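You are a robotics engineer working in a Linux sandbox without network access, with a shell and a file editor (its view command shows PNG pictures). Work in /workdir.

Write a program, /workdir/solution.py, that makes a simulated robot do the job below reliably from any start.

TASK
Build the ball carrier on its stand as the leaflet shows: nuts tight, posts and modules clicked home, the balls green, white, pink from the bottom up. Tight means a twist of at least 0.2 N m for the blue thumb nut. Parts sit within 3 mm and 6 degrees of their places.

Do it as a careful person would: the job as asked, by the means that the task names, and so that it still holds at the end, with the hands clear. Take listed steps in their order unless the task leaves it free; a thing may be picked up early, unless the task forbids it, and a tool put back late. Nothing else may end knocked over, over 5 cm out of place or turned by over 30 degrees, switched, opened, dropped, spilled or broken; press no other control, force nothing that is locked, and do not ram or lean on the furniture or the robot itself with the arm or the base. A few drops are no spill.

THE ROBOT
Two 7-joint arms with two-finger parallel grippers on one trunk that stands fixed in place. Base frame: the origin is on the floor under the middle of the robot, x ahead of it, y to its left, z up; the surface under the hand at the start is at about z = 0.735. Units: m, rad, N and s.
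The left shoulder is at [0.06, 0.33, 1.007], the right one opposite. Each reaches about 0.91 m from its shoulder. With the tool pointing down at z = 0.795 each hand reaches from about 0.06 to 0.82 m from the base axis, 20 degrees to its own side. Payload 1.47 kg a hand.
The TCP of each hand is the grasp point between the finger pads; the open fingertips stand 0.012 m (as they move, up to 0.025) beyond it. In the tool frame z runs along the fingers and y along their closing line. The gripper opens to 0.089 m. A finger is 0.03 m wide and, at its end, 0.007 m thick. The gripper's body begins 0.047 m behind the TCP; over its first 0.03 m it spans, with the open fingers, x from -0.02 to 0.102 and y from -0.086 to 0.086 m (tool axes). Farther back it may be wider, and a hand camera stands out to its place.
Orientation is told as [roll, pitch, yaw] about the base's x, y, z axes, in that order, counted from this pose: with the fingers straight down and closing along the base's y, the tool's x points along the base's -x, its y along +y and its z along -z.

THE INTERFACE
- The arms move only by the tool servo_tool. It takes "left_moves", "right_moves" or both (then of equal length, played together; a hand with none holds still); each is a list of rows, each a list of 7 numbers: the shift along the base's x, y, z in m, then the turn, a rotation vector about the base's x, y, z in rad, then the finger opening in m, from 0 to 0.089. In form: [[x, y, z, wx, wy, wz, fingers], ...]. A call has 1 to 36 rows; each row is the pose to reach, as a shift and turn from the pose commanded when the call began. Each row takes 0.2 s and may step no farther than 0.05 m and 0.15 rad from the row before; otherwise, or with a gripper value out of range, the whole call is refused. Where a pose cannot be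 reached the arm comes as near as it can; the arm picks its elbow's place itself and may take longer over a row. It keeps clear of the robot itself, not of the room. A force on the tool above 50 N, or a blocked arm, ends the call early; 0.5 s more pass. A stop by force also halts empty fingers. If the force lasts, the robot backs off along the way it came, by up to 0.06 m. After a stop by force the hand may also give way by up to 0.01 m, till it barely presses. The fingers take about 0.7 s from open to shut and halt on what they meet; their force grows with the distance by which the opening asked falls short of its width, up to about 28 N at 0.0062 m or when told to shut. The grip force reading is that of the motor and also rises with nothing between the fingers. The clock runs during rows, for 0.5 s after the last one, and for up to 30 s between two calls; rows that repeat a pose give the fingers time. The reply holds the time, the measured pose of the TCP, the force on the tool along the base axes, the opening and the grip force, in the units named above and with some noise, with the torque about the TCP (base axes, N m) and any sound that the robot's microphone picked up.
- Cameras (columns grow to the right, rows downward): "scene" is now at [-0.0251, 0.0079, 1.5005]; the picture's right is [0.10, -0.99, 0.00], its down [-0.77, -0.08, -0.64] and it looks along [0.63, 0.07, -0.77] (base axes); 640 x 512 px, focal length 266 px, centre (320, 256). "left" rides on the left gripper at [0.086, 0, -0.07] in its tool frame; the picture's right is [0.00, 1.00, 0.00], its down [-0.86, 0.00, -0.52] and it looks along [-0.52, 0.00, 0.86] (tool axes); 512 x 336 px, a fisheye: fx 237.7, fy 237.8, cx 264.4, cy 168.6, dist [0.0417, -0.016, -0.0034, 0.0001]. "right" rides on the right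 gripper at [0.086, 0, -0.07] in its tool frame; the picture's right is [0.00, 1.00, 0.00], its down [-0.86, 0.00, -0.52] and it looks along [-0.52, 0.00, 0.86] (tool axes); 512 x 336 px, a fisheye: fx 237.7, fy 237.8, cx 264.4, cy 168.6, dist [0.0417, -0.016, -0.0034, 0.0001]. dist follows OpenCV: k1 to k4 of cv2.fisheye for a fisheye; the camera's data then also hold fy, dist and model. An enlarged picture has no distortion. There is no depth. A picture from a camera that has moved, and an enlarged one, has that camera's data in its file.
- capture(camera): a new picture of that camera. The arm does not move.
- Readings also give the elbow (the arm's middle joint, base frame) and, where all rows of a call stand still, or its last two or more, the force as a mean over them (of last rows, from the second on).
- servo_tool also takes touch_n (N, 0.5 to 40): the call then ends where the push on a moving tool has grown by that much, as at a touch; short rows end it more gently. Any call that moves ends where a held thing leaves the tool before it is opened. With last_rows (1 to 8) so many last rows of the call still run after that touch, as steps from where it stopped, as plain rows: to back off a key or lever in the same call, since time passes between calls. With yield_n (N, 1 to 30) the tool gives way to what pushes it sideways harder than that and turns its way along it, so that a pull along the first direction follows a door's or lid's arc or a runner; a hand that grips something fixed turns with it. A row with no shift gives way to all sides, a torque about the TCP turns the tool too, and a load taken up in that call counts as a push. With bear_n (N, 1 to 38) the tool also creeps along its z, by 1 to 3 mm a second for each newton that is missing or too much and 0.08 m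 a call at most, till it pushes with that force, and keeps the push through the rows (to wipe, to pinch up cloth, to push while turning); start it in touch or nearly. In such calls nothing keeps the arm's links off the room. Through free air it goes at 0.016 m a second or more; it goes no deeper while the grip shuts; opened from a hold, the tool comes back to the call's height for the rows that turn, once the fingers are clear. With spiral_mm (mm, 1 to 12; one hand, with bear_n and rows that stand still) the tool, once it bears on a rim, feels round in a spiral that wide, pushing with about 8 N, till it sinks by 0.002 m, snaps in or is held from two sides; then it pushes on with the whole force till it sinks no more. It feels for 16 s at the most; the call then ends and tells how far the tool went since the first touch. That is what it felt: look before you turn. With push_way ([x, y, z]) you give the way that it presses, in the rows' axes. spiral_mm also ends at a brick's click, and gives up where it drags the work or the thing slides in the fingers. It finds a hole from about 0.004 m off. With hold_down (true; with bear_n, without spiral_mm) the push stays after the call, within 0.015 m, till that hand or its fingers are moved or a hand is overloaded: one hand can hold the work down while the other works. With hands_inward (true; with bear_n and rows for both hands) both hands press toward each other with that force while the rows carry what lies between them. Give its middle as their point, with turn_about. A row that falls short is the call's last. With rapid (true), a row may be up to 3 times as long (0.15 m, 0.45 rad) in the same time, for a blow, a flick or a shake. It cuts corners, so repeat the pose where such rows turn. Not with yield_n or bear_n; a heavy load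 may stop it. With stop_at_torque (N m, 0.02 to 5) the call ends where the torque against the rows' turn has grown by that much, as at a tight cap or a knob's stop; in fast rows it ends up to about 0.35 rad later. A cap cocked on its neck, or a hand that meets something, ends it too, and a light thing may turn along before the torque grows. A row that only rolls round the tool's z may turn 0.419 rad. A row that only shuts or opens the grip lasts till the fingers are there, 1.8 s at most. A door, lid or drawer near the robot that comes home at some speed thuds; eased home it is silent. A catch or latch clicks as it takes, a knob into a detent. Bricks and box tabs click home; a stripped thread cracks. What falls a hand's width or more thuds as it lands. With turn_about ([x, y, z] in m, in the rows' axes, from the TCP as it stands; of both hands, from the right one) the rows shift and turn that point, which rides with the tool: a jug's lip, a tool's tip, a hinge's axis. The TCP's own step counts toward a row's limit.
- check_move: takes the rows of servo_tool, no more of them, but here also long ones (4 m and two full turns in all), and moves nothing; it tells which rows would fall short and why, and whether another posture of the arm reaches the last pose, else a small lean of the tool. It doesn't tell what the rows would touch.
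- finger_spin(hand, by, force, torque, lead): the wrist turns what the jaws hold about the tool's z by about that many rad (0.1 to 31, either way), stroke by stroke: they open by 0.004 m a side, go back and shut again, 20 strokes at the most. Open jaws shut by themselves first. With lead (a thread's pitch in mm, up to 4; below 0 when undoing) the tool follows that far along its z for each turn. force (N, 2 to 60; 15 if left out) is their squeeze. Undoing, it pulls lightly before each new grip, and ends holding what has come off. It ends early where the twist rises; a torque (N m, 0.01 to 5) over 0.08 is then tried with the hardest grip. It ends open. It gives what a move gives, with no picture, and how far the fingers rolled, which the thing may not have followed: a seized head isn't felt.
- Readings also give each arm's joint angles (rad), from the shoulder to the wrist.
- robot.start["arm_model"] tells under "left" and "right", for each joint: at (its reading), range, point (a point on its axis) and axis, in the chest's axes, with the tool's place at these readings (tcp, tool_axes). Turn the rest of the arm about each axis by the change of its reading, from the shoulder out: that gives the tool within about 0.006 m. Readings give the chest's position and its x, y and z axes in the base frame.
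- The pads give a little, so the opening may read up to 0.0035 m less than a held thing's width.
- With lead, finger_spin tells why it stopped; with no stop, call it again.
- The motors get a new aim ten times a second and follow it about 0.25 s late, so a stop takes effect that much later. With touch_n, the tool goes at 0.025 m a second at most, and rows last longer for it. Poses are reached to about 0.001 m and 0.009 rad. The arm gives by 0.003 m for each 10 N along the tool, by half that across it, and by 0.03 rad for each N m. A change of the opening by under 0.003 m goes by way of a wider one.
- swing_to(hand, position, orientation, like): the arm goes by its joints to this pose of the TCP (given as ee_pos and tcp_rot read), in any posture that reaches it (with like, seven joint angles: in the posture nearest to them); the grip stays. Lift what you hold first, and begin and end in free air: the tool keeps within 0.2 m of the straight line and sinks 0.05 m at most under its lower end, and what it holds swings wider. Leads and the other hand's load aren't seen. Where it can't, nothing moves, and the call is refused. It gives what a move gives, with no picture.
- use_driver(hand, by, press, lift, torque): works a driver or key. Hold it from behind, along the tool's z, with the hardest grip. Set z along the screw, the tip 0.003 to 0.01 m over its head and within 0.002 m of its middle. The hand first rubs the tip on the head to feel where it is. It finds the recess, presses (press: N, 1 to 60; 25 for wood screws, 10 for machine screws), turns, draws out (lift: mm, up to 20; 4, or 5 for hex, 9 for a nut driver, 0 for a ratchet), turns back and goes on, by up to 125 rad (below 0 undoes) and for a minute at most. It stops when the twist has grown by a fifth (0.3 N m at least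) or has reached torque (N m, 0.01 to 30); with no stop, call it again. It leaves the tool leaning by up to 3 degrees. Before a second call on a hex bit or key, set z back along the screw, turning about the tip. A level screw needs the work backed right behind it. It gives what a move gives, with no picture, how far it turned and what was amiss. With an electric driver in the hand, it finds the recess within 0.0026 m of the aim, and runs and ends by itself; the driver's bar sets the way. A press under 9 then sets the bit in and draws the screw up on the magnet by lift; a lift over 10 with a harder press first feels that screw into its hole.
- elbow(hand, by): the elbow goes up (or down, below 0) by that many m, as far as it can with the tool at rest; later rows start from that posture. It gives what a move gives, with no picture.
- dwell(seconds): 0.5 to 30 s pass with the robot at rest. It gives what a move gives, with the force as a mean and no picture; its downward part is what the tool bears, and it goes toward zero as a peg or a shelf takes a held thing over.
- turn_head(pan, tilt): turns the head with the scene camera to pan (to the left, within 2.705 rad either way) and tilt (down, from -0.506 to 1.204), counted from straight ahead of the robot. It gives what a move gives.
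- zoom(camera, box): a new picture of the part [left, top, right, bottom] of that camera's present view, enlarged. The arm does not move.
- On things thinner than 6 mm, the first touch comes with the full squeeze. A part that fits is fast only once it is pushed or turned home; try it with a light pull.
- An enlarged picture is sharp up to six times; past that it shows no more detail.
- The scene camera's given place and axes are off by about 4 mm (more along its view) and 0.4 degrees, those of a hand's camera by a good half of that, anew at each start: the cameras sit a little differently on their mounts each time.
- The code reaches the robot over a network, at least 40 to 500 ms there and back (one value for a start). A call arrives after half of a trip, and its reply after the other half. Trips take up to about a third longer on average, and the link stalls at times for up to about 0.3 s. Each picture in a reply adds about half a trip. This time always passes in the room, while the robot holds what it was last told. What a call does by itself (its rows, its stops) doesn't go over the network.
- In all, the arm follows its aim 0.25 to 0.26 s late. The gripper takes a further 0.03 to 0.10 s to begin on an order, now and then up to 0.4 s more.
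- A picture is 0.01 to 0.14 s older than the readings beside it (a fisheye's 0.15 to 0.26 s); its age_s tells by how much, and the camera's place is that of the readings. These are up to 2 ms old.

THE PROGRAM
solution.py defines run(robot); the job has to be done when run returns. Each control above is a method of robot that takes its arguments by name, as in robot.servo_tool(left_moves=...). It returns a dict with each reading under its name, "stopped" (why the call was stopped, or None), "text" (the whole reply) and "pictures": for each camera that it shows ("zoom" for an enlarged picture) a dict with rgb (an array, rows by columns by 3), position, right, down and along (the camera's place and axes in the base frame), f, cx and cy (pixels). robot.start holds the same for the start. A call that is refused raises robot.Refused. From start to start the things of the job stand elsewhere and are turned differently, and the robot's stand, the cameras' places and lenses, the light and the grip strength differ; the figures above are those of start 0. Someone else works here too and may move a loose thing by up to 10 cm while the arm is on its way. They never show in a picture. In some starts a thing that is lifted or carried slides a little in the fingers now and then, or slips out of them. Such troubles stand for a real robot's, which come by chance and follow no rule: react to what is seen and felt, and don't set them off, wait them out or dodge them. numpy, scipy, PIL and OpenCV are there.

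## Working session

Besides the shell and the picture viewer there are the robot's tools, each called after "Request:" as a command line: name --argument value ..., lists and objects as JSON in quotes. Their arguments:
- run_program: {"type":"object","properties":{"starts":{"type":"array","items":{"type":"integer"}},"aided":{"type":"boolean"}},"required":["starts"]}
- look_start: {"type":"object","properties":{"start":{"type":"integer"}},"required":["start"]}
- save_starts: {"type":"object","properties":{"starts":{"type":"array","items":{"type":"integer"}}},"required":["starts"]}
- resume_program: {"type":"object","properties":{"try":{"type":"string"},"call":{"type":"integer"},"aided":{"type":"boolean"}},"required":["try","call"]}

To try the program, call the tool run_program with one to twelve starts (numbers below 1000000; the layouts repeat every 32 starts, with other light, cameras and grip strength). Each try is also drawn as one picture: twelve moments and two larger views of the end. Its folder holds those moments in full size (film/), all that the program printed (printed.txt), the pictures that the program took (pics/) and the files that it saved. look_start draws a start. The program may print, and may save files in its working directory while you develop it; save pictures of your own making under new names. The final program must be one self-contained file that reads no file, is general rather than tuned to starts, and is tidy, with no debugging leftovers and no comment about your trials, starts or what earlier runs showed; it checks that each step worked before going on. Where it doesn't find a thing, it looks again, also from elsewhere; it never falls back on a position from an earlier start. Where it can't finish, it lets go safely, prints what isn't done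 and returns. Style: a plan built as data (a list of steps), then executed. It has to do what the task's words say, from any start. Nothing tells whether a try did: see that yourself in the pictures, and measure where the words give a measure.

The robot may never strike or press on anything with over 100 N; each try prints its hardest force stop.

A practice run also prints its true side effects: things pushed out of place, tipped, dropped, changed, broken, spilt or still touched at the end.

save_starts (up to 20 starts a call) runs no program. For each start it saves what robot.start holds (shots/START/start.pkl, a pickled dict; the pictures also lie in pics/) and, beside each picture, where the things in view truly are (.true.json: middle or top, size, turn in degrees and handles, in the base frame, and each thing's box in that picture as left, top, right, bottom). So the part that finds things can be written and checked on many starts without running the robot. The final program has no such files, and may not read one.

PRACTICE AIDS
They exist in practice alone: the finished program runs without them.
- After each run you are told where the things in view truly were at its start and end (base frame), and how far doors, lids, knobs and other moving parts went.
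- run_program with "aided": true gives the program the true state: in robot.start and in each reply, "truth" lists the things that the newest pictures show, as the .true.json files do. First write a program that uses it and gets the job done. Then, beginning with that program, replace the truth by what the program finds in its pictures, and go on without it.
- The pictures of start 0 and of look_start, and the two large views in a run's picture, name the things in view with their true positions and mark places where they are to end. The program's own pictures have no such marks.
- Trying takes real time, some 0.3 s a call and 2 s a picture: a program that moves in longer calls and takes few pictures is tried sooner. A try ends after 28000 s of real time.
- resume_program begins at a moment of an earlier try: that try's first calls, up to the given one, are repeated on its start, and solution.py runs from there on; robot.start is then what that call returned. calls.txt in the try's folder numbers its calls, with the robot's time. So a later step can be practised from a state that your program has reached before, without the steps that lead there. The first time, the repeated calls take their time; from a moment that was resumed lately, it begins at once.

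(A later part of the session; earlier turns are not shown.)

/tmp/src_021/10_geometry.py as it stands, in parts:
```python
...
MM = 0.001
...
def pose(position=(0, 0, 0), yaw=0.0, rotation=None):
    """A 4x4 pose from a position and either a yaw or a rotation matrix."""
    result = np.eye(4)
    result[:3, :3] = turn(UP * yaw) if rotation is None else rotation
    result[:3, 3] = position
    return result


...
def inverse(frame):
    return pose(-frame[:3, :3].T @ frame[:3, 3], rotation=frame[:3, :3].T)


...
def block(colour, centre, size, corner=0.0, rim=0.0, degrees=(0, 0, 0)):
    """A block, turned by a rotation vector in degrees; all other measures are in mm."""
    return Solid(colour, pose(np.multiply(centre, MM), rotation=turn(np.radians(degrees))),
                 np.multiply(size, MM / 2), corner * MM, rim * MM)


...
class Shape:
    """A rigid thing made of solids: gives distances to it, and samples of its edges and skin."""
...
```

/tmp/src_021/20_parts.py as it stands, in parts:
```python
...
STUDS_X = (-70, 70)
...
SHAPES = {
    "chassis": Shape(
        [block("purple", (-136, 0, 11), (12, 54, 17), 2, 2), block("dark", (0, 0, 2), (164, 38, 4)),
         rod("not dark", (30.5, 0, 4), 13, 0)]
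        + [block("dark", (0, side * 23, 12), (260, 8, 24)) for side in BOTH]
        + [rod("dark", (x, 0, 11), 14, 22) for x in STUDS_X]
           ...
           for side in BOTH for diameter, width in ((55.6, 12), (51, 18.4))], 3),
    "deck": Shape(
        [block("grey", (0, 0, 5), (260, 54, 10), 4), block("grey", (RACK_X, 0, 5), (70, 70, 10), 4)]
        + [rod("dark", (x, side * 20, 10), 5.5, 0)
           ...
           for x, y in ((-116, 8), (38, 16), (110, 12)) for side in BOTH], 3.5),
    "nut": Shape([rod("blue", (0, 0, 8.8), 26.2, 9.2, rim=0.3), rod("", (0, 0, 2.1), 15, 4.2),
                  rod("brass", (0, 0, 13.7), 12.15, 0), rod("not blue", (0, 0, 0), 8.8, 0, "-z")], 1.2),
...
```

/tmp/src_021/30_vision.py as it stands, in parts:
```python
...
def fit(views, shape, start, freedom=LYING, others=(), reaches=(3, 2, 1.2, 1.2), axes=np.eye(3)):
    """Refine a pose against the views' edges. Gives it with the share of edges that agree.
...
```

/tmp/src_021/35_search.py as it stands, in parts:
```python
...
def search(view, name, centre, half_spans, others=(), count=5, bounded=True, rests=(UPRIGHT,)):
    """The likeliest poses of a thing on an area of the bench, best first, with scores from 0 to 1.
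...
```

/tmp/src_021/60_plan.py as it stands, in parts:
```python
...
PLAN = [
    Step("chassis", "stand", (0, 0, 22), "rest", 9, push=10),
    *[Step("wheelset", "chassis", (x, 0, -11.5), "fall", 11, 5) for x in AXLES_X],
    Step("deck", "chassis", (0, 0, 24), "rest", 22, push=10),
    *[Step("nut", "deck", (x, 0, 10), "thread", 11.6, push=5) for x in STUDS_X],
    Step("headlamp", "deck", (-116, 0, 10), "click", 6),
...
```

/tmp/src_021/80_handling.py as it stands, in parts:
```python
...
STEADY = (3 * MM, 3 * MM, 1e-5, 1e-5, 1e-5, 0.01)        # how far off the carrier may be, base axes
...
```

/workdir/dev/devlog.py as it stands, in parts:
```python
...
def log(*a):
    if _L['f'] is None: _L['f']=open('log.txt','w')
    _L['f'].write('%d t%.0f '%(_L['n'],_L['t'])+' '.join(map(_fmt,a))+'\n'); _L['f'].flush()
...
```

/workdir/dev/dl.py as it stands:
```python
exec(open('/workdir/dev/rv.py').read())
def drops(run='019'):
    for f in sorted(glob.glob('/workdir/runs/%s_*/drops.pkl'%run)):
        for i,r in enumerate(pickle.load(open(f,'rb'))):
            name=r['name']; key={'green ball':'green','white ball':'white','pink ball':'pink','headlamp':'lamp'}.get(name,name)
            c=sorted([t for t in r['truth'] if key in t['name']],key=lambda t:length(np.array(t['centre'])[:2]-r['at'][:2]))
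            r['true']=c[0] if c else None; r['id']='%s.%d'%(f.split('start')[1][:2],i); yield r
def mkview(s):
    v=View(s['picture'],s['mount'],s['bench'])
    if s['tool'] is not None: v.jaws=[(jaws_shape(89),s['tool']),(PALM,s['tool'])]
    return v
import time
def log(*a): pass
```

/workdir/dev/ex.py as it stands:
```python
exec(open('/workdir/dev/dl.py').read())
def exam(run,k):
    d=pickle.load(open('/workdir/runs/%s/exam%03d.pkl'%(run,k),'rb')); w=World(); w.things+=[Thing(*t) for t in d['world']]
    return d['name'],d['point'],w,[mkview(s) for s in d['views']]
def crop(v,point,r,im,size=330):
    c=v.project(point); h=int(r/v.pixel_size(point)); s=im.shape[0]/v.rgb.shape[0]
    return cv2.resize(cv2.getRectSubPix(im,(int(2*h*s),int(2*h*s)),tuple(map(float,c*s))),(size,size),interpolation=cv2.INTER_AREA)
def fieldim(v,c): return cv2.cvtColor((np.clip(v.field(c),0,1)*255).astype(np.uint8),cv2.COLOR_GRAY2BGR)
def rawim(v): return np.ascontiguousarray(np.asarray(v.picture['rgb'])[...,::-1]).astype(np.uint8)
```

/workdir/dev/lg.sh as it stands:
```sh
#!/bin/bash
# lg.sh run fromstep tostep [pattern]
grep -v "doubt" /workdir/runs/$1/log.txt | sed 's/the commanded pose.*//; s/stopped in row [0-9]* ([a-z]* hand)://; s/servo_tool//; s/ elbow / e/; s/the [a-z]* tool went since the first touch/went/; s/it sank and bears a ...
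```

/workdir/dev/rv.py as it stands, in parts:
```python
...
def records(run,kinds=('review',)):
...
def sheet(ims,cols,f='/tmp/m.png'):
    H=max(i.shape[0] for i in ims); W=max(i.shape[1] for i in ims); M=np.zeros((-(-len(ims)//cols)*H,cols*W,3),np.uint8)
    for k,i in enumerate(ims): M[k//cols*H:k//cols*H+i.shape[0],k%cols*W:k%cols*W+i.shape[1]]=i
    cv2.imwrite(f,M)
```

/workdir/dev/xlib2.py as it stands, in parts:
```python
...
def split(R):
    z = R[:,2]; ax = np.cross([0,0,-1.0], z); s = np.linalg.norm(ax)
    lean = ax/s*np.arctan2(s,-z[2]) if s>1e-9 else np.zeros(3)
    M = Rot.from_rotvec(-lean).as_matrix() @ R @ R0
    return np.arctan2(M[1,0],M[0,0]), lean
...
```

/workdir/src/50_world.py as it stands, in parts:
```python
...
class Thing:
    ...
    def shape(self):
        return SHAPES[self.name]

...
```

View /tmp/m.png

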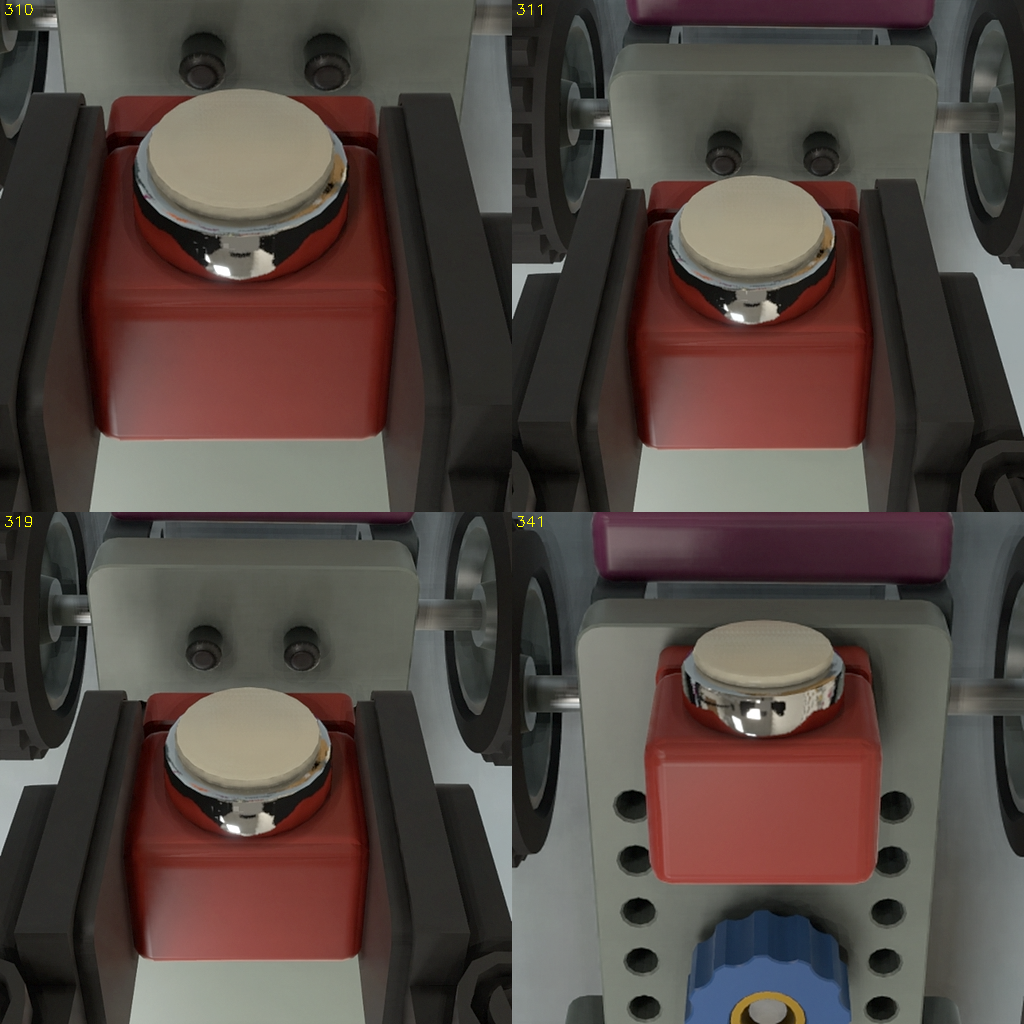

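```bash
cd /workdir && cat > dev/sightstat.py <<'E'
import sys,glob,re,numpy as np
rows=[]
for R in sorted(sum([glob.glob('/workdir/runs/%s_*'%r) for r in sys.argv[1:]],[])):
    step=None
    for l in open(R+'/log.txt'):
        m=re.search(r'STEP (\d+) (.*) real',l)
        if m: step=m.group(2)
        m=re.search(r'^(\d+) t\d+ sight (\w+) ([\d.]+) \[(\S+) (\S+) \S+ y(\S+?)[\] ].*?\[(\S+) (\S+) \S+ y(\S+?)[\] ]',l)
        if m:
            g=m.groups(); rows.append((R[-11:],g[0],step,g[1],float(g[2]),float(g[3])-float(g[6]),float(g[4])-float(g[7]),float(g[5])-float(g[8])))
for key in sorted({(r[2],r[3]) for r in rows}):
    a=np.array([r[4:] for r in rows if (r[2],r[3])==key and r[4]>0.5])
    if len(a): print(key,len(a),'share %.2f..%.2f'%tuple(np.percentile(a[:,0],[10,50])),'|dx| %.1f %.1f |dy| %.1f %.1f yaw %.1f %.1f'%tuple(x for k in (1,2,3) for x in np.percentile(abs(a[:,k]),[50,95])))
for r in rows:
    if r[4]>0.5 and np.hypot(r[5],r[6])>2.2: print(r[:5],np.round(r[5:],1))
E
python dev/sightstat.py 020 023
```

```text
('battery', 'deck') 27 share 0.63..0.82 |dx| 0.6 2.1 |dy| 0.4 1.7 yaw 0.1 0.7
('chassis', 'stand') 24 share 0.67..0.73 |dx| 0.2 1.1 |dy| 0.8 2.8 yaw 0.4 0.6
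('cross', 'deck') 18 share 0.74..0.81 |dx| 0.2 1.8 |dy| 0.3 1.8 yaw 0.0 0.6
('deck', 'chassis') 20 share 0.63..0.68 |dx| 0.6 1.3 |dy| 0.7 2.3 yaw 0.2 0.8
('green ball', 'deck') 16 share 0.73..0.81 |dx| 0.2 2.3 |dy| 0.6 1.2 yaw 0.1 0.8
('headlamp', 'deck') 56 share 0.62..0.74 |dx| 0.2 1.6 |dy| 0.4 5.7 yaw 0.2 0.6
('motor', 'deck') 21 share 0.68..0.77 |dx| 0.6 2.1 |dy| 0.4 1.5 yaw 0.4 0.8
('nut', 'deck') 39 share 0.74..0.83 |dx| 0.5 1.7 |dy| 0.6 2.4 yaw 0.2 1.0
('pink ball', 'deck') 14 share 0.69..0.82 |dx| 0.3 1.6 |dy| 0.3 2.3 yaw 0.0 0.3
('post', 'deck') 96 share 0.64..0.85 |dx| 0.4 1.5 |dy| 0.2 1.5 yaw 0.1 0.5
('purple frame', 'deck') 26 share 0.76..0.82 |dx| 0.2 1.5 |dy| 0.2 0.8 yaw 0.1 0.2
('receiver', 'deck') 28 share 0.68..0.84 |dx| 0.2 1.9 |dy| 0.2 2.1 yaw 0.1 0.5
('teal frame', 'deck') 24 share 0.71..0.82 |dx| 0.6 1.8 |dy| 0.7 1.6 yaw 0.1 0.2
('wheelset', 'chassis') 46 share 0.68..0.81 |dx| 0.4 1.2 |dy| 0.6 1.8 yaw 0.2 0.6
('white ball', 'deck') 15 share 0.73..0.81 |dx| 0.2 0.5 |dy| 0.2 1.0 yaw 0.0 0.2
('020_start10', '420', 'post', 'deck', 0.76) [0.7 2.2 0.8]
('020_start18', '189', 'headlamp', 'deck', 0.68) [-1.  -4.9  0.3]
('020_start18', '199', 'headlamp', 'deck', 0.76) [-0.5  5.7 -0.4]
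('020_start19', '299', 'battery', 'deck', 0.83) [-2.2 -1.3 -0.2]
('/020_start2', '131', 'chassis', 'stand', 0.73) [ 0.1 -2.9 -0.6]
('/020_start4', '326', 'battery', 'deck', 0.79) [2.2 0.1 0.4]
('020_start41', '240', 'motor', 'deck', 0.75) [ 1.7  1.5 -0.4]
('020_start41', '260', 'battery', 'deck', 0.84) [-1.8 -1.8  0.8]
('/020_start6', '143', 'wheelset', 'chassis', 0.72) [1.3 2.1 0.3]
('/020_start6', '163', 'deck', 'chassis', 0.64) [ 0.  -2.6 -1. ]
('/020_start6', '345', 'receiver', 'deck', 0.72) [ 1.1 -2.4 -1. ]
('/020_start6', '457', 'teal frame', 'deck', 0.79) [ 1.8  1.5 -1. ]
('/020_start6', '486', 'purple frame', 'deck', 0.76) [-3.3 -1.5 -0.1]
('023_start34', '226', 'nut', 'deck', 0.8) [-1.3  2.5  1. ]
('023_start34', '253', 'nut', 'deck', 0.82) [ 1.4 -2.7  0.2]
('023_start34', '311', 'headlamp', 'deck', 0.67) [-0.1 -3.8 -0.4]
('023_start36', '457', 'headlamp', 'deck', 0.64) [ 0.  -5.1  0.4]
('023_start36', '467', 'headlamp', 'deck', 0.77) [-0.4  5.7 -0.4]
('023_start37', '316', 'battery', 'deck', 0.62) [-0.6 -2.3  0.1]
('023_start37', '344', 'receiver', 'deck', 0.86) [0.1 2.6 0. ]
('023_start37', '563', 'pink ball', 'deck', 0.67) [ 0.6 -2.8  0.1]
('023_start38', '138', 'chassis', 'stand', 0.77) [-0.8 -3.  -0.3]
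('023_start38', '175', 'wheelset', 'chassis', 0.8) [-2.2  1.9  0.4]
('023_start38', '195', 'wheelset', 'chassis', 0.69) [2.6 1.  0.2]
('023_start38', '214', 'deck', 'chassis', 0.72) [-1.1 -2.1 -0.1]
('023_start38', '334', 'headlamp', 'deck', 0.64) [-0.6 -3.8 -0.7]
('023_start38', '352', 'headlamp', 'deck', 0.83) [0.3 5.5 0.1]
('023_start38', '408', 'motor', 'deck', 0.92) [2.2 0.4 0. ]
('023_start38', '449', 'receiver', 'deck', 0.9) [-2.1 -0.9 -0.3]
('023_start38', '654', 'green ball', 'deck', 0.76) [2.2 1.  0.7]
('023_start40', '279', 'headlamp', 'deck', 0.66) [-0.4 -6.9 -0.2]
('023_start40', '297', 'headlamp', 'deck', 0.8) [-0.1  5.8 -0.1]
('023_start40', '457', 'post', 'deck', 0.88) [-2.1  1.4 -0.2]
('023_start40', '478', 'teal frame', 'deck', 0.83) [ 1.4 -2.1  0.1]
('023_start44', '98', 'chassis', 'stand', 0.66) [ 0.2 -2.2 -0.2]
('023_start44', '175', 'nut', 'deck', 0.87) [ 3.2 -1.1  0.3]
('023_start47', '420', 'post', 'deck', 0.82) [2.4 1.8 0.4]
('023_start47', '486', 'post', 'deck', 0.74) [1.5 1.7 0.5]
('023_start48', '453', 'green ball', 'deck', 0.76) [ 2.6 -1.4 -0.1]
('023_start48', '492', 'pink ball', 'deck', 0.82) [-3.1  1.6  0. ]
('023_start50', '136', 'deck', 'chassis', 0.69) [-1.9 -2.3  0.2]
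('023_start50', '156', 'nut', 'deck', 0.8) [2.1 2.4 0.7]
('023_start50', '298', 'post', 'deck', 0.87) [-1.7 -2.3  0. ]
('023_start50', '516', 'cross', 'deck', 0.78) [0.5 2.5 0. ]
```

```bash
cd /workdir && cat dev/rv.py; cat dev/t17.py; sed -n 1,249p src/10_geometry.py
```

```text
exec(open('/workdir/dev/common.py').read())
from geo import load
from pic import picmap
import re
def fr(s):
    p=s.replace('y','').replace('t','').replace(',',' ').split(); v=list(map(float,p))
    f=pose([v[0]*MM,v[1]*MM,0.735+v[2]*MM],np.radians(v[3]))
    return moved(f,rotation_vector=np.radians([v[4],v[5],0])) if len(v)>4 else f
def records(run,kinds=('review',)):
    R=f'/workdir/runs/{run}/'; pm=picmap(run); M={}; out=[]; B={s:View(load(R+f'pics/000_{s}.png')).bench for s in ('left','right')}
    tools={}
    for l in open(R+'arms.txt'):
        m=re.match(r'(\d+) \w+ ([lr]) (\[.*?\]) (\[.*?\]) q.* w (\S+)',l)
        if m: tools[int(m.group(1))]=(pose(eval(m.group(3)),rotation=Rotation.from_euler('xyz',eval(m.group(4))).as_matrix()@POINTING_DOWN),float(m.group(5)))
    for l in open(R+'log.txt'):
        w=l.split()
        if w[2]=='calibrated':
            a=[list(map(float,x.split())) for x in re.findall(r'\(([^)]*)\)',l)]; M[w[3]]=pose(np.array(a[0])*MM,rotation=turn(np.radians(a[1])))
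        if w[2]=='MOVE': m=re.search(r'MOVE (.*) (left|right)',l); name,side=m.groups()
        if w[2] in kinds:
            n=int(w[0]); v=View(load(pm[n]),M[side],B[side]); tool,width=tools[max(k for k in tools if k<n)]
            v.jaws=[(jaws_shape(round(width/MM)),tool)]
            out.append(dict(n=n,kind=w[2],name=name,view=v,tool=tool,frames=[fr(s) for s in re.findall(r'\[([^]]*)\]',l)],run=run,line=l))
    return out
def sheet(ims,cols,f='/tmp/m.png'):
    H=max(i.shape[0] for i in ims); W=max(i.shape[1] for i in ims); M=np.zeros((-(-len(ims)//cols)*H,cols*W,3),np.uint8)
    for k,i in enumerate(ims): M[k//cols*H:k//cols*H+i.shape[0],k%cols*W:k%cols*W+i.shape[1]]=i
    cv2.imwrite(f,M)
# lens cue on recorded inspect pictures
exec(open('/workdir/dev/dl.py').read())
from pic import picmap
import json,re
def log(*a): print('   ',*[round(float(x),1) if not isinstance(x,str) else x for x in a],end='')
for R in sorted(glob.glob('/workdir/runs/0[12]*_start*')):
    if R.split('/')[-1][:3]<'018' or not glob.glob(R+'/log.txt'): continue
    for l in open(R+'/log.txt'):
        m=re.match(r'(\d+) t\d+ inspect headlamp (\S+) \[(\S+) (\S+) (\S+) y([-\d.]+)',l)
        if m:
            f=picmap(R.split('/')[-1])[int(m.group(1))]; d=json.load(open(f[:-4]+'.json')); d['rgb']=cv2.imread(f)[...,::-1]
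            v=View(d); c=np.array([float(m.group(3)),float(m.group(4)),735])*MM
            F=search(v,'headlamp',c,(0.05,0.05),(),2,False)
            if not F: print(R[-11:],'none'); continue
            print(R[-11:],m.group(1),'logged',m.group(6),'now %.0f %.2f'%(np.degrees(yaw_of(F[0][0])),F[0][1]),end=''); g=facing([v],'headlamp',F[0][0]); print(' -> %.0f'%np.degrees(yaw_of(g)))
import re
from collections import Counter
from dataclasses import dataclass, replace
from functools import cached_property, lru_cache, partial, reduce
from heapq import heappop, heappush
from itertools import islice, product

import cv2
import numpy as np
from scipy.spatial import cKDTree
from scipy.spatial.transform import Rotation

MM = 0.001
TABLE_Z = 0.735
UP = np.array([0.0, 0.0, 1.0])


# ---------------------------------------------------------------- geometry

def pose(position=(0, 0, 0), yaw=0.0, rotation=None):
    """A 4x4 pose from a position and either a yaw or a rotation matrix."""
    result = np.eye(4)
    result[:3, :3] = turn(UP * yaw) if rotation is None else rotation
    result[:3, 3] = position
    return result


def turn(rotation_vector):
    return Rotation.from_rotvec(rotation_vector).as_matrix()


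def turn_between(start, end):
    """The rotation vector (base axes) that takes one pose's axes to another's."""
    return Rotation.from_matrix(end[:3, :3] @ start[:3, :3].T).as_rotvec()


def moved(start, shift=(0, 0, 0), rotation_vector=(0, 0, 0)):
    """A pose shifted, and turned about its own origin, in base axes."""
    return pose(start[:3, 3] + shift, rotation=turn(rotation_vector) @ start[:3, :3])


def turned(start, pivot, rotation_vector):
    """A pose turned, in base axes, about a point given in its own frame."""
    arm = start[:3, :3] @ pivot
    return moved(start, arm - turn(rotation_vector) @ arm, rotation_vector)


def apply(frame, points):
    return np.asarray(points) @ frame[:3, :3].T + frame[:3, 3]


def inverse(frame):
    return pose(-frame[:3, :3].T @ frame[:3, 3], rotation=frame[:3, :3].T)


def squared(frame):
    """A pose freed of rounding errors."""
    return pose(frame[:3, 3], rotation=Rotation.from_matrix(frame[:3, :3]).as_matrix())


def yaw_of(frame):
    return np.arctan2(frame[1, 0], frame[0, 0])


def tilt_of(frame):
    return np.arccos(np.clip(frame[2, 2], -1, 1))


def length(vectors):
    return np.linalg.norm(vectors, axis=-1)


def unit(vectors):
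    return vectors / np.maximum(length(vectors), 1e-12)[..., None]


def dot(a, b):
    return np.sum(a * b, axis=-1)


def near(points, point, radius):
    """The points that lie within a radius of the vertical through another."""
    return points[length(points[:, :2] - point[:2]) < radius]


def wrap(angle, period=2 * np.pi):
    return (angle + period / 2) % period - period / 2


# ------------------------------------------------------------------ shapes

AXES = {"z": np.eye(3), "-z": turn([np.pi, 0, 0]), "y": turn([-np.pi / 2, 0, 0]), "x": turn([0, np.pi / 2, 0])}


@dataclass
class Solid:
    """A block with rounded corners and rims. Rods, rings and balls are special cases.

    One without thickness is a mark: a patch of colour on a face. One without a
    colour hides things and is in the way, but its outline is not looked for.
    """
    colour: str
    frame: np.ndarray
    half: np.ndarray
    corner: float = 0.0
    rim: float = 0.0
    bore: float = 0.0


def block(colour, centre, size, corner=0.0, rim=0.0, degrees=(0, 0, 0)):
    """A block, turned by a rotation vector in degrees; all other measures are in mm."""
    return Solid(colour, pose(np.multiply(centre, MM), rotation=turn(np.radians(degrees))),
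                 np.multiply(size, MM / 2), corner * MM, rim * MM)


def rod(colour, centre, diameter, height, axis="z", rim=0.0, bore=0.0):
    """A cylinder or ring; all measures are in mm."""
    return Solid(colour, pose(np.multiply(centre, MM), rotation=AXES[axis]),
                 np.multiply([diameter, diameter, height], MM / 2),
                 diameter * MM / 2, rim * MM, bore * MM / 2)


def contour(half_x, half_y, corner, pitch):
    """Points and outward normals round a rounded rectangle."""
    points, normals = [], []
    inner = np.array([half_x - corner, half_y - corner, 0.0])
    for quarter in range(4):
        out, ahead = turn(UP * quarter * np.pi / 2).T[:2]
        side = abs(inner @ ahead)
        for t in spread(2 * side, pitch):
            points.append(out * (abs(inner @ out) + corner) + ahead * side * t)
            normals.append(out)
        for t in spread(corner * np.pi / 2, pitch, 3 * (corner > 2 * MM)):
            normal = turn(UP * (t + 1) * np.pi / 4) @ out
            points.append(inner * np.sign(np.round(out + ahead)) + normal * corner)
            normals.append(normal)
    return np.reshape(points, (-1, 3)), np.reshape(normals, (-1, 3))


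def spread(span, pitch, least=0):
    """Evenly spaced values in (-1, 1), one for each pitch of the span."""
    count = max(least, int(span / pitch + 0.47))
    return (2 * np.arange(count) + 1) / max(count, 1) - 1


def solid_edges(solid, pitch):
    """Samples on a solid's edges: core point, tangent, both faces' normals, rounding."""
    a, b, h = solid.half
    rims = [(*contour(a, b, solid.corner, pitch), solid.rim)]
    if solid.bore:
        points, normals = contour(solid.bore, solid.bore, solid.bore, pitch)
        rims.append((points, -normals, 0.0))
    edges = []
    for points, normals, rounding in rims:
        for side in (1, -1) if h else (1,):
            for point, normal in zip(points, normals):
                core = point - rounding * normal + UP * side * (h - rounding)
                edges.append((core, np.cross(UP, normal), UP * side, normal, rounding))
    for sx, sy in ((1, 1), (1, -1), (-1, 1), (-1, -1)):
        for t in spread(2 * (h - solid.rim), pitch):
            core = [sx * (a - solid.corner), sy * (b - solid.corner), t * (h - solid.rim)]
            edges.append((core, UP, [sx, 0, 0], [0, sy, 0], solid.corner))
    axes = solid.frame[:3, :3]
    return [(apply(solid.frame, core), axes @ tangent, axes @ first, axes @ second,
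             rounding, solid.colour, h == 0) for core, tangent, first, second, rounding in edges]


def solid_skin(solid, pitch):
    """Points all over a solid's outside."""
    lines = [np.linspace(-half, half, int(2 * half / pitch) + 2) for half in solid.half]
    points = np.stack(np.meshgrid(*lines), -1).reshape(-1, 3)
    points = points[np.any(np.abs(points) >= solid.half, 1)]
    for rounding, axes in ((solid.corner, [1, 1, 0]), (solid.rim, [1, 1, 1])):
        core = np.where(axes, np.clip(points, rounding - solid.half, solid.half - rounding), points)
        points = core + unit(points - core) * np.minimum(length(points - core), rounding)[:, None]
    return apply(solid.frame, points[length(points[:, :2]) >= solid.bore])


class Shape:
    """A rigid thing made of solids: gives distances to it, and samples of its edges and skin."""

    def __init__(self, solids, pitch=2.5):
        self.pitch = pitch * MM
        self.solids = [s for s in solids if s.half[2] > 0]
        self.frames = np.array([inverse(s.frame) for s in self.solids])
        self.halves = np.array([s.half for s in self.solids])
        self.corners, self.rims, self.bores = np.array(
            [(s.corner, s.rim, s.bore) for s in self.solids]).T
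        self.solid_colours = np.array([s.colour for s in self.solids])
        boxes = np.array([apply(s.frame, list(product((-1, 1), repeat=3)) * s.half) for s in self.solids])
        self.lows, self.highs, self.hull = boxes.min(1), boxes.max(1), boxes.reshape(-1, 3)
        self.low, self.high = self.hull.min(0), self.hull.max(0)
        self.middle = (self.low + self.high) / 2
        self.radius = length(self.hull - self.middle).max()
        edges = [e for s in solids if s.colour for e in solid_edges(s, self.pitch)]
        self.edges = [np.array(column) for column in zip(*edges)]

    @cached_property
    def skin(self):
        return np.vstack([solid_skin(solid, max(self.pitch, 4 * MM)) for solid in self.solids])

    def distances(self, points):
        """Signed distance from each point (shape frame) to each solid."""
        local = np.tensordot(points, self.frames[:, :3, :3], (-1, -1)) + self.frames[:, :3, 3]
        x = np.abs(local[..., 0]) - self.halves[:, 0] + self.corners
        y = np.abs(local[..., 1]) - self.halves[:, 1] + self.corners
        flat = quadrant_distance(x, y) - self.corners
        if self.bores.any():
            inside = self.bores - np.hypot(local[..., 0], local[..., 1])
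            flat = np.where(self.bores > 0, np.maximum(flat, inside), flat)
        z = np.abs(local[..., 2]) - self.halves[:, 2]
        return quadrant_distance(flat + self.rims, z + self.rims) - self.rims

    def gaps(self, frame, points, enough):
        """The distances to those of the points that may be nearer than what is enough."""
        hull = apply(frame, self.hull)
        close = apply(inverse(frame), points[within(points, hull.min(0) - enough, hull.max(0) + enough)])
        close = close[within(close, self.low - enough, self.high + enough)]
        close = close[within(close[:, None], self.lows - enough, self.highs + enough).any(1)]
        return self.distances(close).min(1)

    def gap(self, frame, points, enough):
        """The distance to the nearest of the points, told only up to what is enough."""
        return self.gaps(frame, points, enough).min(initial=enough)

    def struck(self, frame, starts, directions):
        """For each ray the index of the solid that it meets first, or -1."""
        starts = apply(inverse(frame), starts)
        directions = directions @ frame[:3, :3]
        nearest = dot(self.middle - starts, directions)
        miss = length(starts + nearest[:, None] * directions - self.middle)
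        along = np.maximum(nearest - self.radius, 0.0)
        result = np.full(len(starts), -1)
        live = np.flatnonzero((miss < self.radius) & (nearest > -self.radius))
        while len(live):
            gaps = self.distances(starts[live] + along[live, None] * directions[live])
            gap = gaps.min(1)
            result[live[gap < 0]] = gaps.argmin(1)[gap < 0]
            along[live] += np.maximum(gap, 2 * MM)
            live = live[(gap >= 0) & (along[live] < nearest[live] + self.radius)]
        return result


def within(points, low, high):
    return reduce(np.logical_and, ((points[..., k] > low[..., k]) & (points[..., k] < high[..., k]) for k in range(3)))


def quadrant_distance(x, y):
    return np.hypot(np.maximum(x, 0), np.maximum(y, 0)) + np.minimum(np.maximum(x, y), 0)
```

```bash
cd /workdir && cat dev/common.py; cat > dev/t19.py <<'E'
# sight of the deck at the headlamp's place, with variants
exec(open('/workdir/dev/dl.py').read())
D=SHAPES['deck']
src=open('/workdir/src/20_parts.py').read()
expr=src[src.index('"deck": Shape(')+8:src.index('    "nut": Shape')].rstrip().rstrip(',')
D2=eval(expr.replace('(70, 70, 10), 4)]','(70, 70, 10), 4), block("", (0, 0, 1), (264, 50, 2))]'))
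for R in sorted(glob.glob('/workdir/runs/02[03]_*')):
    run=R.split('/')[-1]
    try: rec=records(run,('review','sight','verify'))
    except Exception as e: print(run,e); continue
    rec=[r for r in rec if r['name']==sys.argv[1]]
    ver=[r for r in rec if r['kind']=='verify']
    for a,b in zip(rec,rec[1:]):
        if b['kind']=='sight' and a['kind']=='review':
            v=b['view']; v.jaws.append((SHAPES[b['name']],a['frames'][1])); prior=b['frames'][1]
            oth=[(SHAPES['nut'],prior@pose([x*MM,0,0.01])) for x in STUDS_X]
            out=[]
            for S,reach in ((D,(4,3,2,1.2,1.2)),(D2,(4,3,2,1.2,1.2)),(D2,(2,1.2,1.2))):
                f,s=fit([v],S,prior,STEADY,oth,reach); out.append('%.2f %5.1f %5.1f |'%(s,*(f[:2,3]-prior[:2,3])/MM))
            st=[s for s in PLAN if s.part==b['name']][0]
            t=(ver[0]['frames'][0]@inverse(pose(np.array(st.place)*MM)))[:2,3]-prior[:2,3] if ver else np.zeros(2)
            print(run[-10:],*out,'true %.1f %.1f'%tuple(t/MM)); break
E
python dev/t19.py headlamp
```

```text
import glob, pickle, sys, inspect
for f in sorted(glob.glob('/workdir/src/*.py')): exec(compile(open(f).read(),f,'exec'))
exec(open('/workdir/dev/models.py').read())
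sys.path.insert(0,'/workdir/dev')
from orth import pack
np.set_printoptions(precision=2,suppress=True,linewidth=200)
def draw(view,shape,frame,others=(),scale=1.0,reach=1.5,im=None):
    if im is None: im=(255*(view.picture['rgb'][:,:,::-1]/255.)**0.75).astype(np.uint8)
    im=cv2.resize(im,None,fx=scale,fy=scale,interpolation=cv2.INTER_AREA if scale<1 else cv2.INTER_CUBIC)
    P,N,C=outline(view,shape,frame,others)
    if len(P):
        o,w=edge_offsets(view,P,N,C,reach*MM)
        for (u,v),oo,ww in zip((view.project(P)*scale-0.5),o,w):
            cv2.circle(im,(int(u*8),int(v*8)),8,(0,255,0) if ww>0.5 and abs(oo)<max(0.5*MM,view.pixel_size(P[0])) else (0,0,255),-1,cv2.LINE_AA,3)
    return im
def fitdims(views,builder,frame,names,freedom=LYING,reaches=(3,2,1.2,1,1),pitch=2.5,**init):
    d={k:v.default for k,v in inspect.signature(builder).parameters.items()}; d.update(init); d0=dict(d)
    frames=frame if isinstance(frame,list) else [frame]; groups=views if isinstance(frame,list) else [views]
    for reach in reaches:
        sh=Shape(builder(**d),pitch); alts=[Shape(builder(**{**d,k:d[k]+1e-5}),pitch) for k in names]
        R=[];O=[];W=[]
        for gi,(vs,fr) in enumerate(zip(groups,frames)):
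          for v in vs:
            P,N,C=outline(v,sh,fr)
            if not len(P): continue
            o,w=edge_offsets(v,P,N,C,reach*MM)
            cores=apply(fr,sh.edges[0]); rr=sh.edges[4]
            idx=np.array([np.argmin(length(cores+rr[:,None]*n-p)) for p,n in zip(P,N)])
            cols=[(dot((a.edges[0]-sh.edges[0])[idx]@fr[:3,:3].T,N)+(a.edges[4]-rr)[idx])/1e-8 if len(a.edges[0])==len(rr) else np.zeros(len(P)) for a in alts]
            Jp=np.zeros((len(P),6*len(frames))); Jp[:,6*gi:6*gi+6]=np.hstack([N,np.cross(P-fr[:3,3],N)])
            R.append(np.hstack([Jp,np.array(cols).T.reshape(len(P),-1)]));O.append(o);W.append(w)
        R,O,W=map(np.concatenate,(R,O,W))
        st=robust_step(R,O,W,max(reach/2,0.5)*MM,[*freedom]*len(frames)+[3*MM]*len(names),np.r_[np.zeros(6*len(frames)),[(d[k]-d0[k])*MM for k in names]])
        frames=[moved(fr,st[6*i:6*i+3],st[6*i+3:6*i+6]) for i,fr in enumerate(frames)]
        for k,s in zip(names,st[6*len(frames):]): d[k]+=s/MM
    res=O-R@st; ok=(W>0.5)&(abs(res)<0.5*MM)
    print(builder.__name__,{k:round(float(d[k]),2) for k in names},'inl %.2f rms %.3f'%(ok.mean(),res[ok].std()/MM),[(f[:3,3]*1000,round(np.degrees(yaw_of(f)),1)) for f in frames])
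    return Shape(builder(**d),pitch),(frames if isinstance(frame,list) else frames[0])
def show_mount(m): return m[:3,3]*1000, np.degrees(turn_between(np.eye(4),m))
20_start10 0.72  -1.3   0.2 | 0.72  -1.3   0.2 | 0.72  -1.3   0.2 | true -0.5 0.7
20_start15 0.94  -0.7   0.8 | 0.94  -0.7   0.8 | 0.94  -0.7   0.8 | true -0.1 0.9
20_start18 0.52  -1.3   0.7 | 0.76  -1.3   0.6 | 0.75  -1.3   0.7 | true -1.5 0.0
20_start19 0.41   0.4  -3.8 | 0.78   0.8   0.1 | 0.79   0.8   0.1 | true -0.3 0.3
020_start2 112
20_start33 0.70  -1.7  -0.3 | 0.70  -1.7  -0.3 | 0.70  -1.7  -0.3 | true -1.2 -0.4
020_start4 0.52  -2.1  -0.8 | 0.85  -2.1  -0.8 | 0.83  -2.1  -0.7 | true 0.2 0.3
20_start41 0.75  -1.7  -0.8 | 0.76  -1.7  -0.8 | 0.76  -1.7  -0.8 | true -3.3 -0.6
020_start6 0.80  -0.3  -1.7 | 0.80  -0.3  -1.6 | 0.80  -0.3  -1.6 | true 1.3 -1.6
020_start8 0.62   0.5  -0.6 | 0.77   0.7  -0.7 | 0.71   0.7  -0.6 | true 0.5 0.2
23_start34 0.67  -0.6  -3.9 | 0.62   0.4   0.3 | 0.68   0.2   0.6 | true -0.4 0.7
23_start36 0.99  -1.0   0.2 | 0.99  -1.0   0.2 | 0.99  -1.0   0.2 | true -3.5 0.3
23_start37 0.39   0.6  -0.6 | 0.68   0.6  -0.6 | 0.67   0.6  -0.6 | true -0.8 -0.7
23_start38 0.63  -0.5  -3.9 | 0.79   0.6   0.9 | 0.75   0.5   1.0 | true 1.5 1.0
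23_start40 0.63  -0.0   0.9 | 0.86   0.4   0.9 | 0.85   0.4   1.0 | true 3.9 0.2
23_start44 0.93  -0.4  -0.9 | 0.93  -0.4  -0.9 | 0.93  -0.4  -0.9 | true 0.0 -0.2
23_start46 0.36  -0.7  -0.2 | 0.56  -0.7  -0.2 | 0.54  -0.6  -0.1 | true 0.8 -0.1
023_start47 352
023_start48 473
023_start50 319
```

```bash
cd /workdir && dev/lg.sh 023_start42 0 2 | sed 's/np.float64//g' | head -75; awk '$1>=118 && $1<=126' runs/023_start42/arms.txt | cut -c1-220
```

```text
37 t79 === STEP 0 chassis real 135
41 t84 MOVE nut left 0 0.00 [601.5 39.8 -0.0 y0.0] to [401.9 -130.2 -0.0 y0.0] (0, 0, 0, 0, (0.0), (5.8))
44 t91 inspect nut 0.78 [601.1 40.2 -0.0 y0.0] [601.5 39.8 -0.0 y0.0]
47 t96 closed 26.10 26.00 (28.20) (-0.38 -0.20 -0.26) e(4.18 4.51 -0.87)
49 t102 review [402.2 -129.8 30.4 y0.1 t-0.1,-0.1] kept 0.52 [402.6 -129.9 30.4 y0.1 t-0.1,-0.1] slid 0.58 [400.5 -129.8 32.4 y0.1 t-0.1,0.5] 26.10
51 t105 above [401.3 -130.5 12.2 y0.1 t-0.1,-0.1] [401.9 -130.2 -0.0 y0.0]
52 t108    >   TOUCH
52 t108 lowered 0.12 [401.5 -130.0 0.1 y0.1 t-0.1,-0.1] (-0.40 0.00 0.50) (0.02 0.00 0.04)
58 t116 MOVE receiver left 0 0.00 [675.7 27.7 0.0 y71.1] to [381.9 29.8 -0.0 y0.0] (0, 0, 0, 0, (0.0), (9.0))
61 t126 inspect receiver 0 [675.7 27.7 0.0 y71.1] [675.7 27.7 0.0 y71.1]
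61 t126 TROUBLE the receiver is not where it was
75 t155 examine receiver (691.56 102.08 750.00) 3 0.86 [706.0 97.2 0.2 y57.5 t0.2,0.1] exam001
75 t155 found receiver [706.0 97.2 0.0 y57.5] False
75 t155 MOVE receiver left 0 0.02 [706.0 97.2 0.0 y57.5] to [381.9 89.8 -0.0 y0.0] (0, 0, 0, 0, (0.0), (9.0))
77 t164 inspect receiver 1.00 [705.9 97.4 0.0 y57.7 t-0.5,0.2] [706.0 97.2 0.0 y57.5]
80 t169 closed 47.80 48.00 (27.70) (-0.82 -0.37 0.43) e(10.60 31.65 -6.16)
81 t173    >   the held thing left the tool
81 t173 TROUBLE  the held thing left the tool; 
98 t208 examine receiver (576.86 43.26 750.00) 3 0.79 [592.3 46.4 0.0 y104.8 t-0.2,0.3] exam002
98 t208 found receiver [592.4 46.4 0.0 y104.8] False
98 t208 MOVE chassis left 0 0.00 [526.4 323.7 -0.0 y-88.2] to None (0, 0, 0, 0, (0.0), (10.0))
100 t219 inspect chassis 0.59 [526.8 323.4 -0.0 y-88.4] [526.4 323.7 -0.0 y-88.2]
103 t224 closed 54.10 54.00 (28.20) (0.86 -0.20 -0.40) e(0.56 -77.05 -11.02)
105 t228 review [546.2 159.5 44.3 y-90.1 t-0.0,-0.1] kept 0.57 [545.9 159.8 44.4 y-90.2 t0.3,-0.1] slid 0.57 [545.7 159.8 45.2 y-90.3 t-0.2,0.2] 54.10
106 t228 sight stand 0.73 [621.9 159.5 -0.0 y-90.6] [621.9 159.8 -0.0 y-90.0]
108 t231 above [622.3 159.4 34.6 y-90.8 t-0.1,0.0] [621.9 159.5 22.0 y-90.6]
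109 t233    >   TOUCH
109 t233 lowered 7.85 [622.0 159.3 29.9 y-90.8 t-0.1,0.0] (1.10 -0.20 -0.80) (-0.02 -0.02 0.02)
110 t251    >  went: [0.0, 0.0007, 0.0002]
110 t251 pressed [622.7 159.8 22.2 y-91.0 t0.3,-0.1] (4.20 -5.00 0.00)
110 t251 seated [622.7 159.8 22.2 y-91.0 t0.3,-0.1] [621.9 159.5 22.0 y-90.6]
113 t254 verify 0.66 [622.2 160.0 22.1 y-91.0 t0.4,-0.1] [621.9 159.5 22.0 y-90.6]
113 t254 === STEP 1 wheelset real 310
117 t261 MOVE receiver left 0 11.62 [592.4 46.4 0.0 y104.8] to [501.9 169.5 -0.0 y0.0] (0, 0, 0, 0, 0, 3)
120 t270 inspect receiver 0.96 [592.3 47.2 -0.3 y104.9 t-0.0,-0.1] [592.4 46.4 0.0 y104.8]
123 t275 closed 48.20 48.00 (28.20) (0.44 -0.13 0.49) e(-0.23 5.21 1.36)
124 t277    >  stops so far: 1, the hardest at 60 N /  the force on the tool passed its limit at 60 N (the readings are from after the stop)
124 t277 TROUBLE  the force on the tool passed its limit at 60 N (the readings are from after the stop); 
125 t279    >  stops so far: 1, the hardest at 60 N
126 t282    >  stops so far: 1, the hardest at 60 N
127 t282 review [548.2 46.9 29.5 y-75.1 t0.3,-0.1] kept 0.72 [547.0 46.3 29.6 y-75.2 t0.2,-0.1] slid 0.84 [547.4 45.6 30.6 y-74.9 t0.2,-0.7] 48.20
128 t283    >  stops so far: 1, the hardest at 60 N
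129 t284    >  stops so far: 1, the hardest at 60 N
129 t284 above [548.5 48.2 13.2 y-75.2 t0.2,-0.1] [547.3 47.2 -0.3 y-75.1 t-0.0,-0.1]
130 t288    >  stops so far: 1, the hardest at 60 N /  TOUCH
130 t288 lowered 0.23 [547.2 46.7 -0.1 y-75.2 t0.2,-0.1] (0.10 -0.10 0.00) (0.00 0.00 0.02)
131 t289    >  stops so far: 1, the hardest at 60 N
132 t291    >  stops so far: 1, the hardest at 60 N
133 t292    >  stops so far: 1, the hardest at 60 N
134 t293    >  stops so far: 1, the hardest at 60 N
135 t296    >  stops so far: 1, the hardest at 60 N
136 t299    > swing_to stops so far: 1, the hardest at 60 N
138 t299 MOVE receiver left 0 0.40 [547.3 47.2 -0.3 y-75.1 t-0.0,-0.1] to [501.9 169.5 -0.0 y0.0] (1, 90, 0, 0, (0.0), (9.0))
139 t305    > swing_to stops so far: 1, the hardest at 60 N
140 t308    >  stops so far: 1, the hardest at 60 N
141 t308 inspect receiver 0.74 [547.2 46.5 -0.0 y105.1] [547.3 47.2 -0.3 y-75.1 t-0.0,-0.1]
142 t310    >  stops so far: 1, the hardest at 60 N
143 t312    >  stops so far: 1, the hardest at 60 N
144 t313    >  stops so far: 1, the hardest at 60 N
144 t313 closed 34.00 34.00 (27.50) (-0.47 1.17 -0.70) e(-2.98 -1.80 0.02)
145 t317    >  stops so far: 1, the hardest at 60 N
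146 t317 review [502.6 170.0 29.5 y0.0] kept 0.75 [501.2 168.9 29.5 y-0.2 t-0.1,-0.0] slid 0.87 [501.3 168.4 29.9 y-0.3 t-0.3,-0.3] 34.00
147 t319    >  stops so far: 1, the hardest at 60 N
148 t320    >  stops so far: 1, the hardest at 60 N /  TOUCH
148 t320 above [501.3 169.4 19.8 y-0.2 t-0.1,0.1] [501.9 169.5 -0.0 y0.0]
149 t321    >  stops so far: 1, the hardest at 60 N /  TOUCH
149 t321 lowered 19.42 [501.7 170.3 19.4 y-0.2 t-0.1,0.1] (0.00 -0.70 -0.30) (-0.01 0.04 0.02)
150 t322    >  stops so far: 1, the hardest at 60 N
151 t324    >  stops so far: 1, the hardest at 60 N
152 t327    >  stops so far: 1, the hardest at 60 N
153 t329    > swing_to stops so far: 1, the hardest at 60 N
156 t335    > swing_to stops so far: 1, the hardest at 60 N
157 t337    >  stops so far: 1, the hardest at 60 N
159 t343    >  stops so far: 1, the hardest at 60 N
161 t348    >  stops so far: 1, the hardest at 60 N
118 swing_to l [0.5924, 0.0473, 1.101] [0.002, 0.004, 1.833] q [0.473, 0.538, 0.023, 0.92, -0.007, 1.684, -0.817] e [0.231, 0.2389, 1.233] w 0.0732
119 servo_tool l [0.5952, 0.0453, 0.8372] [-0.002, 0.0, 1.833] q [0.457, 0.592, 0.04, 1.604, -0.028, 0.946, -0.805] e [0.2428, 0.2353, 1.2202] w 0.0563
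121 servo_tool l [0.5922, 0.048, 0.7874] [0.0, 0.0, 1.833] q [0.454, 0.658, 0.042, 1.649, -0.035, 0.834, -0.801] e [0.2572, 0.2294, 1.2083] w 0.0563
122 servo_tool l [0.5926, 0.0471, 0.768] [0.0, 0.0, 1.831] q [0.454, 0.695, 0.042, 1.649, -0.038, 0.798, -0.798] e [0.2609, 0.2284, 1.2001] w 0.0563
123 servo_tool l [0.5927, 0.0471, 0.7682] [0.0, 0.0, 1.833] q [0.454, 0.695, 0.042, 1.649, -0.037, 0.798, -0.798] e [0.2609, 0.2284, 1.2001] w 0.0482
124 servo_tool l [0.5826, 0.0485, 0.7726] [-0.013, 0.019, 1.806] q [0.443, 0.646, 0.056, 1.726, -0.042, 0.749, -0.817] e [0.2523, 0.2337, 1.211] w 0.0482
125 servo_tool l [0.5826, 0.048, 0.8015] [-0.014, 0.016, 1.81] q [0.443, 0.595, 0.059, 1.717, -0.042, 0.812, -0.812] e [0.247, 0.2359, 1.2203] w 0.0482
126 servo_tool l [0.5482, 0.0465, 0.798] [-0.002, -0.005, 1.832] q [0.466, 0.529, 0.068, 1.833, -0.056, 0.785, -0.744] e [0.2323, 0.2391, 1.2307] w 0.0482
```

```bash
cd /workdir && for a in "38 5 6" "47 5 6" "47 13 14" "46 13 14" "46 7 8"; do set -- $a; echo "--- $1"; dev/lg.sh 023_start$1 $2 $3 | sed 's/np.float64//g' | awk '{k=$0; sub(/^[0-9]+ t[0-9]+ /,"",k); if(k!=p) print; p=k}' | grep -E "MOVE|TROUBLE|DROP|LOOSE|exam|found|verify" | head -24; done
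```

```text
--- 38
273 t708 MOVE teal frame left 0 0.00 [465.4 114.0 -0.0 y24.5] to [472.4 107.9 0.0 y0.0] (0, 0, 0, 0, (0.0), (5.0))
290 t739 MOVE pink ball right 10 0.53 [746.7 -106.8 -0.0 y0.4] to [532.4 -72.1 0.0 y0.0] (0,)
306 t781 TROUBLE no hand can bring the nut
--- 47
184 t523 MOVE nut left 20 3.13 [780.8 66.6 -0.0 y-0.0] to [512.6 18.2 -0.0 y0.0] (0, 0, 0, 20, (9.0), (4.52))
187 t535 TROUBLE the nut is not where it was
201 t567 examine nut (780.64 66.71 741.70) 3 0.69 [781.8 66.1 0.8 y0.1 t-1.6,-0.5] exam001
201 t567 found nut [781.9 66.5 0.0 y-74.1] False
201 t567 MOVE nut left 20 3.13 [781.9 66.5 0.0 y-74.1] to [512.6 18.2 -0.0 y0.0] (0, 0, 0, 20, (9.0), (4.52))
206 t580 DROP nut 4 [769.0 77.3 30.0 y-71.3 t-0.4,0.7]
207 t583 TROUBLE test drop
221 t613 examine nut (777.01 105.11 750.00) 3 0.71 [790.8 107.8 15.0 y-0.7 t178.3,-2.3] exam002
221 t613 found nut [791.2 107.6 13.4 y-43.3 t131.0,-123.4] True
221 t613 TROUBLE no hand can bring the nut
--- 47
496 t1224 TROUBLE no hand can bring the post
--- 46
1109 t3735 MOVE post left 46 27.25 [493.6 162.7 68.1 y-173.6 t-147.3,-16.5] to None (0, 0, 0, -60, 6, 9)
1123 t3768 LOOSE post
1126 t3771 verify 0.31 [497.8 156.5 56.2 y-90.9 t-0.1,0.3] [497.0 153.3 56.0 y-90.9]
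1132 t3784 examine post (497.01 153.27 873.74) 3 0.60 [494.8 152.6 63.7 y-91.9 t-0.4,0.8] exam061
1132 t3784 TROUBLE the post is not at its place
1145 t3828 examine post (579.84 175.62 750.00) 3 0.83 [684.6 64.7 5.5 y88.0 t-89.7,2.9] exam062
1152 t3864 examine post (687.22 147.40 740.86) 3 0.76 [696.3 301.6 6.0 y-179.3 t69.4,-65.5] exam063
1152 t3864 found post [696.3 301.6 6.0 y86.0 t89.2,-6.3] True
1152 t3864 TROUBLE no hand can bring the post
--- 46
358 t1081 MOVE motor left 0 1.60 [576.3 -3.7 -0.0 y-97.0] to None (4, 270, 0, 0, (0.0), (4.5))
364 t1096 DROP motor 14 [530.2 50.3 86.7 y-90.8]
365 t1100 TROUBLE test drop
382 t1133 examine motor (600.43 87.38 750.00) 3 0.00 None exam007
393 t1169 examine motor (554.34 81.43 805.00) 3 0.00 None exam008
400 t1202 examine motor (597.49 272.68 750.00) 3 0.00 None exam009
407 t1226 examine motor (551.61 253.18 805.00) 3 0.00 None exam010
414 t1259 examine motor (535.16 49.70 812.19) 3 0.00 None exam011
429 t1329 examine motor (840.09 -94.27 752.25) 0 0.00 None exam012
434 t1344 TROUBLE the motor is nowhere to be seen
451 t1383 examine motor (600.43 87.38 750.00) 3 0.00 None exam013
462 t1423 examine motor (554.34 81.43 805.00) 3 0.00 None exam014
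469 t1461 examine motor (597.49 272.68 750.00) 3 0.00 None exam015
476 t1488 examine motor (551.61 253.18 805.00) 3 0.00 None exam016
483 t1523 examine motor (535.16 49.70 812.19) 3 0.00 None exam017
498 t1595 examine motor (839.51 -96.58 752.25) 0 0.00 None exam018
503 t1608 TROUBLE the motor is nowhere to be seen
520 t1644 examine motor (600.43 90.32 750.00) 3 0.00 None exam019
531 t1685 examine motor (554.34 84.17 805.00) 3 0.00 None exam020
538 t1717 examine motor (597.49 272.68 750.00) 3 0.91 [554.2 215.2 31.0 y37.0 t11.5,-68.0] exam021
545 t1749 examine motor (537.11 228.40 768.89) 3 0.50 [556.0 203.8 33.8 y35.9 t17.8,-75.0] exam022
552 t1782 examine motor (551.61 253.19 805.00) 3 0.41 [562.3 233.7 48.0 y-0.9 t-146.3,2.6] exam023
559 t1818 examine motor (535.16 49.70 812.19) 3 0.00 None exam024
574 t1893 examine motor (840.80 -94.29 752.25) 0 0.00 None exam025
```

```bash
cd /workdir && grep -h -E "exam0|found" runs/023_start38/log.txt | head -8 | cut -c1-150; grep -h -E "exam0|found" runs/023_start47/log.txt | tail -5 | cut -c1-150; cat > dev/exs.py <<'E'
# exs.py run:k ... -> montage of the three views of each examination
exec(open('/workdir/dev/ex.py').read())
ims=[]
for a in sys.argv[1:]:
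    run,k=a.split(':'); name,point,w,views=exam(run,int(k))
    row=[cv2.resize((255*(rawim(v)/255.)**0.8).astype(np.uint8),None,fx=360/max(v.rgb.shape[:2]),fy=360/max(v.rgb.shape[:2]),interpolation=cv2.INTER_AREA) for v in views]
    for i in row: cv2.putText(i,a[-8:],(3,14),0,0.5,(0,255,255),1)
    ims+=row+[np.zeros((9,9,3),np.uint8)]*(3-len(row))
sheet(ims,3)
E
```

```text
91 t183 examine deck (553.45 -92.00 750.00) 3 0.87 [575.1 -30.0 1.0 y-92.7 t-0.1,-0.1] exam001
101 t215 examine deck (575.05 -29.64 743.15) 3 0.64 [574.3 -29.8 1.6 y-92.3 t-0.5,0.3] exam002
101 t215 found deck [575.0 -30.4 0.0 y-92.1] False
245 t510 examine nut (579.92 102.15 750.00) 3 0.60 [590.6 100.0 16.0 y0.1 t-179.9,-0.4] exam003
245 t510 found nut [590.8 100.2 13.4 y95.5 t-17.4,179.2] True
399 t968 examine motor (471.08 -318.50 750.00) 3 0.63 [489.3 -330.0 -0.1 y56.9 t-2.0,1.5] exam004
399 t968 found motor [489.4 -329.7 0.0 y56.1] False
520 t1221 examine post (671.11 -156.71 750.00) 3 0.94 [707.4 -146.1 29.4 y79.0 t-61.6,-89.5] exam005
344 t863 found battery [489.3 -170.7 0.0 y145.1] False
391 t964 examine receiver (535.80 -44.92 750.00) 3 0.77 [546.7 -54.7 0.3 y42.5 t-0.2,-0.7] exam005
391 t964 found receiver [546.5 -54.7 0.0 y42.5] False
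453 t1113 examine post (700.53 -39.03 750.00) 3 0.67 [767.4 -39.8 11.1 y91.7 t-66.3,-71.3] exam006
453 t1113 found post [767.4 -39.8 11.1 y0.4 t0.7,-90.0] True
```

```bash
cd /workdir && python dev/exs.py 023_start38:3 023_start47:2 023_start47:6 023_start46:7
```

```text
(no output)
```

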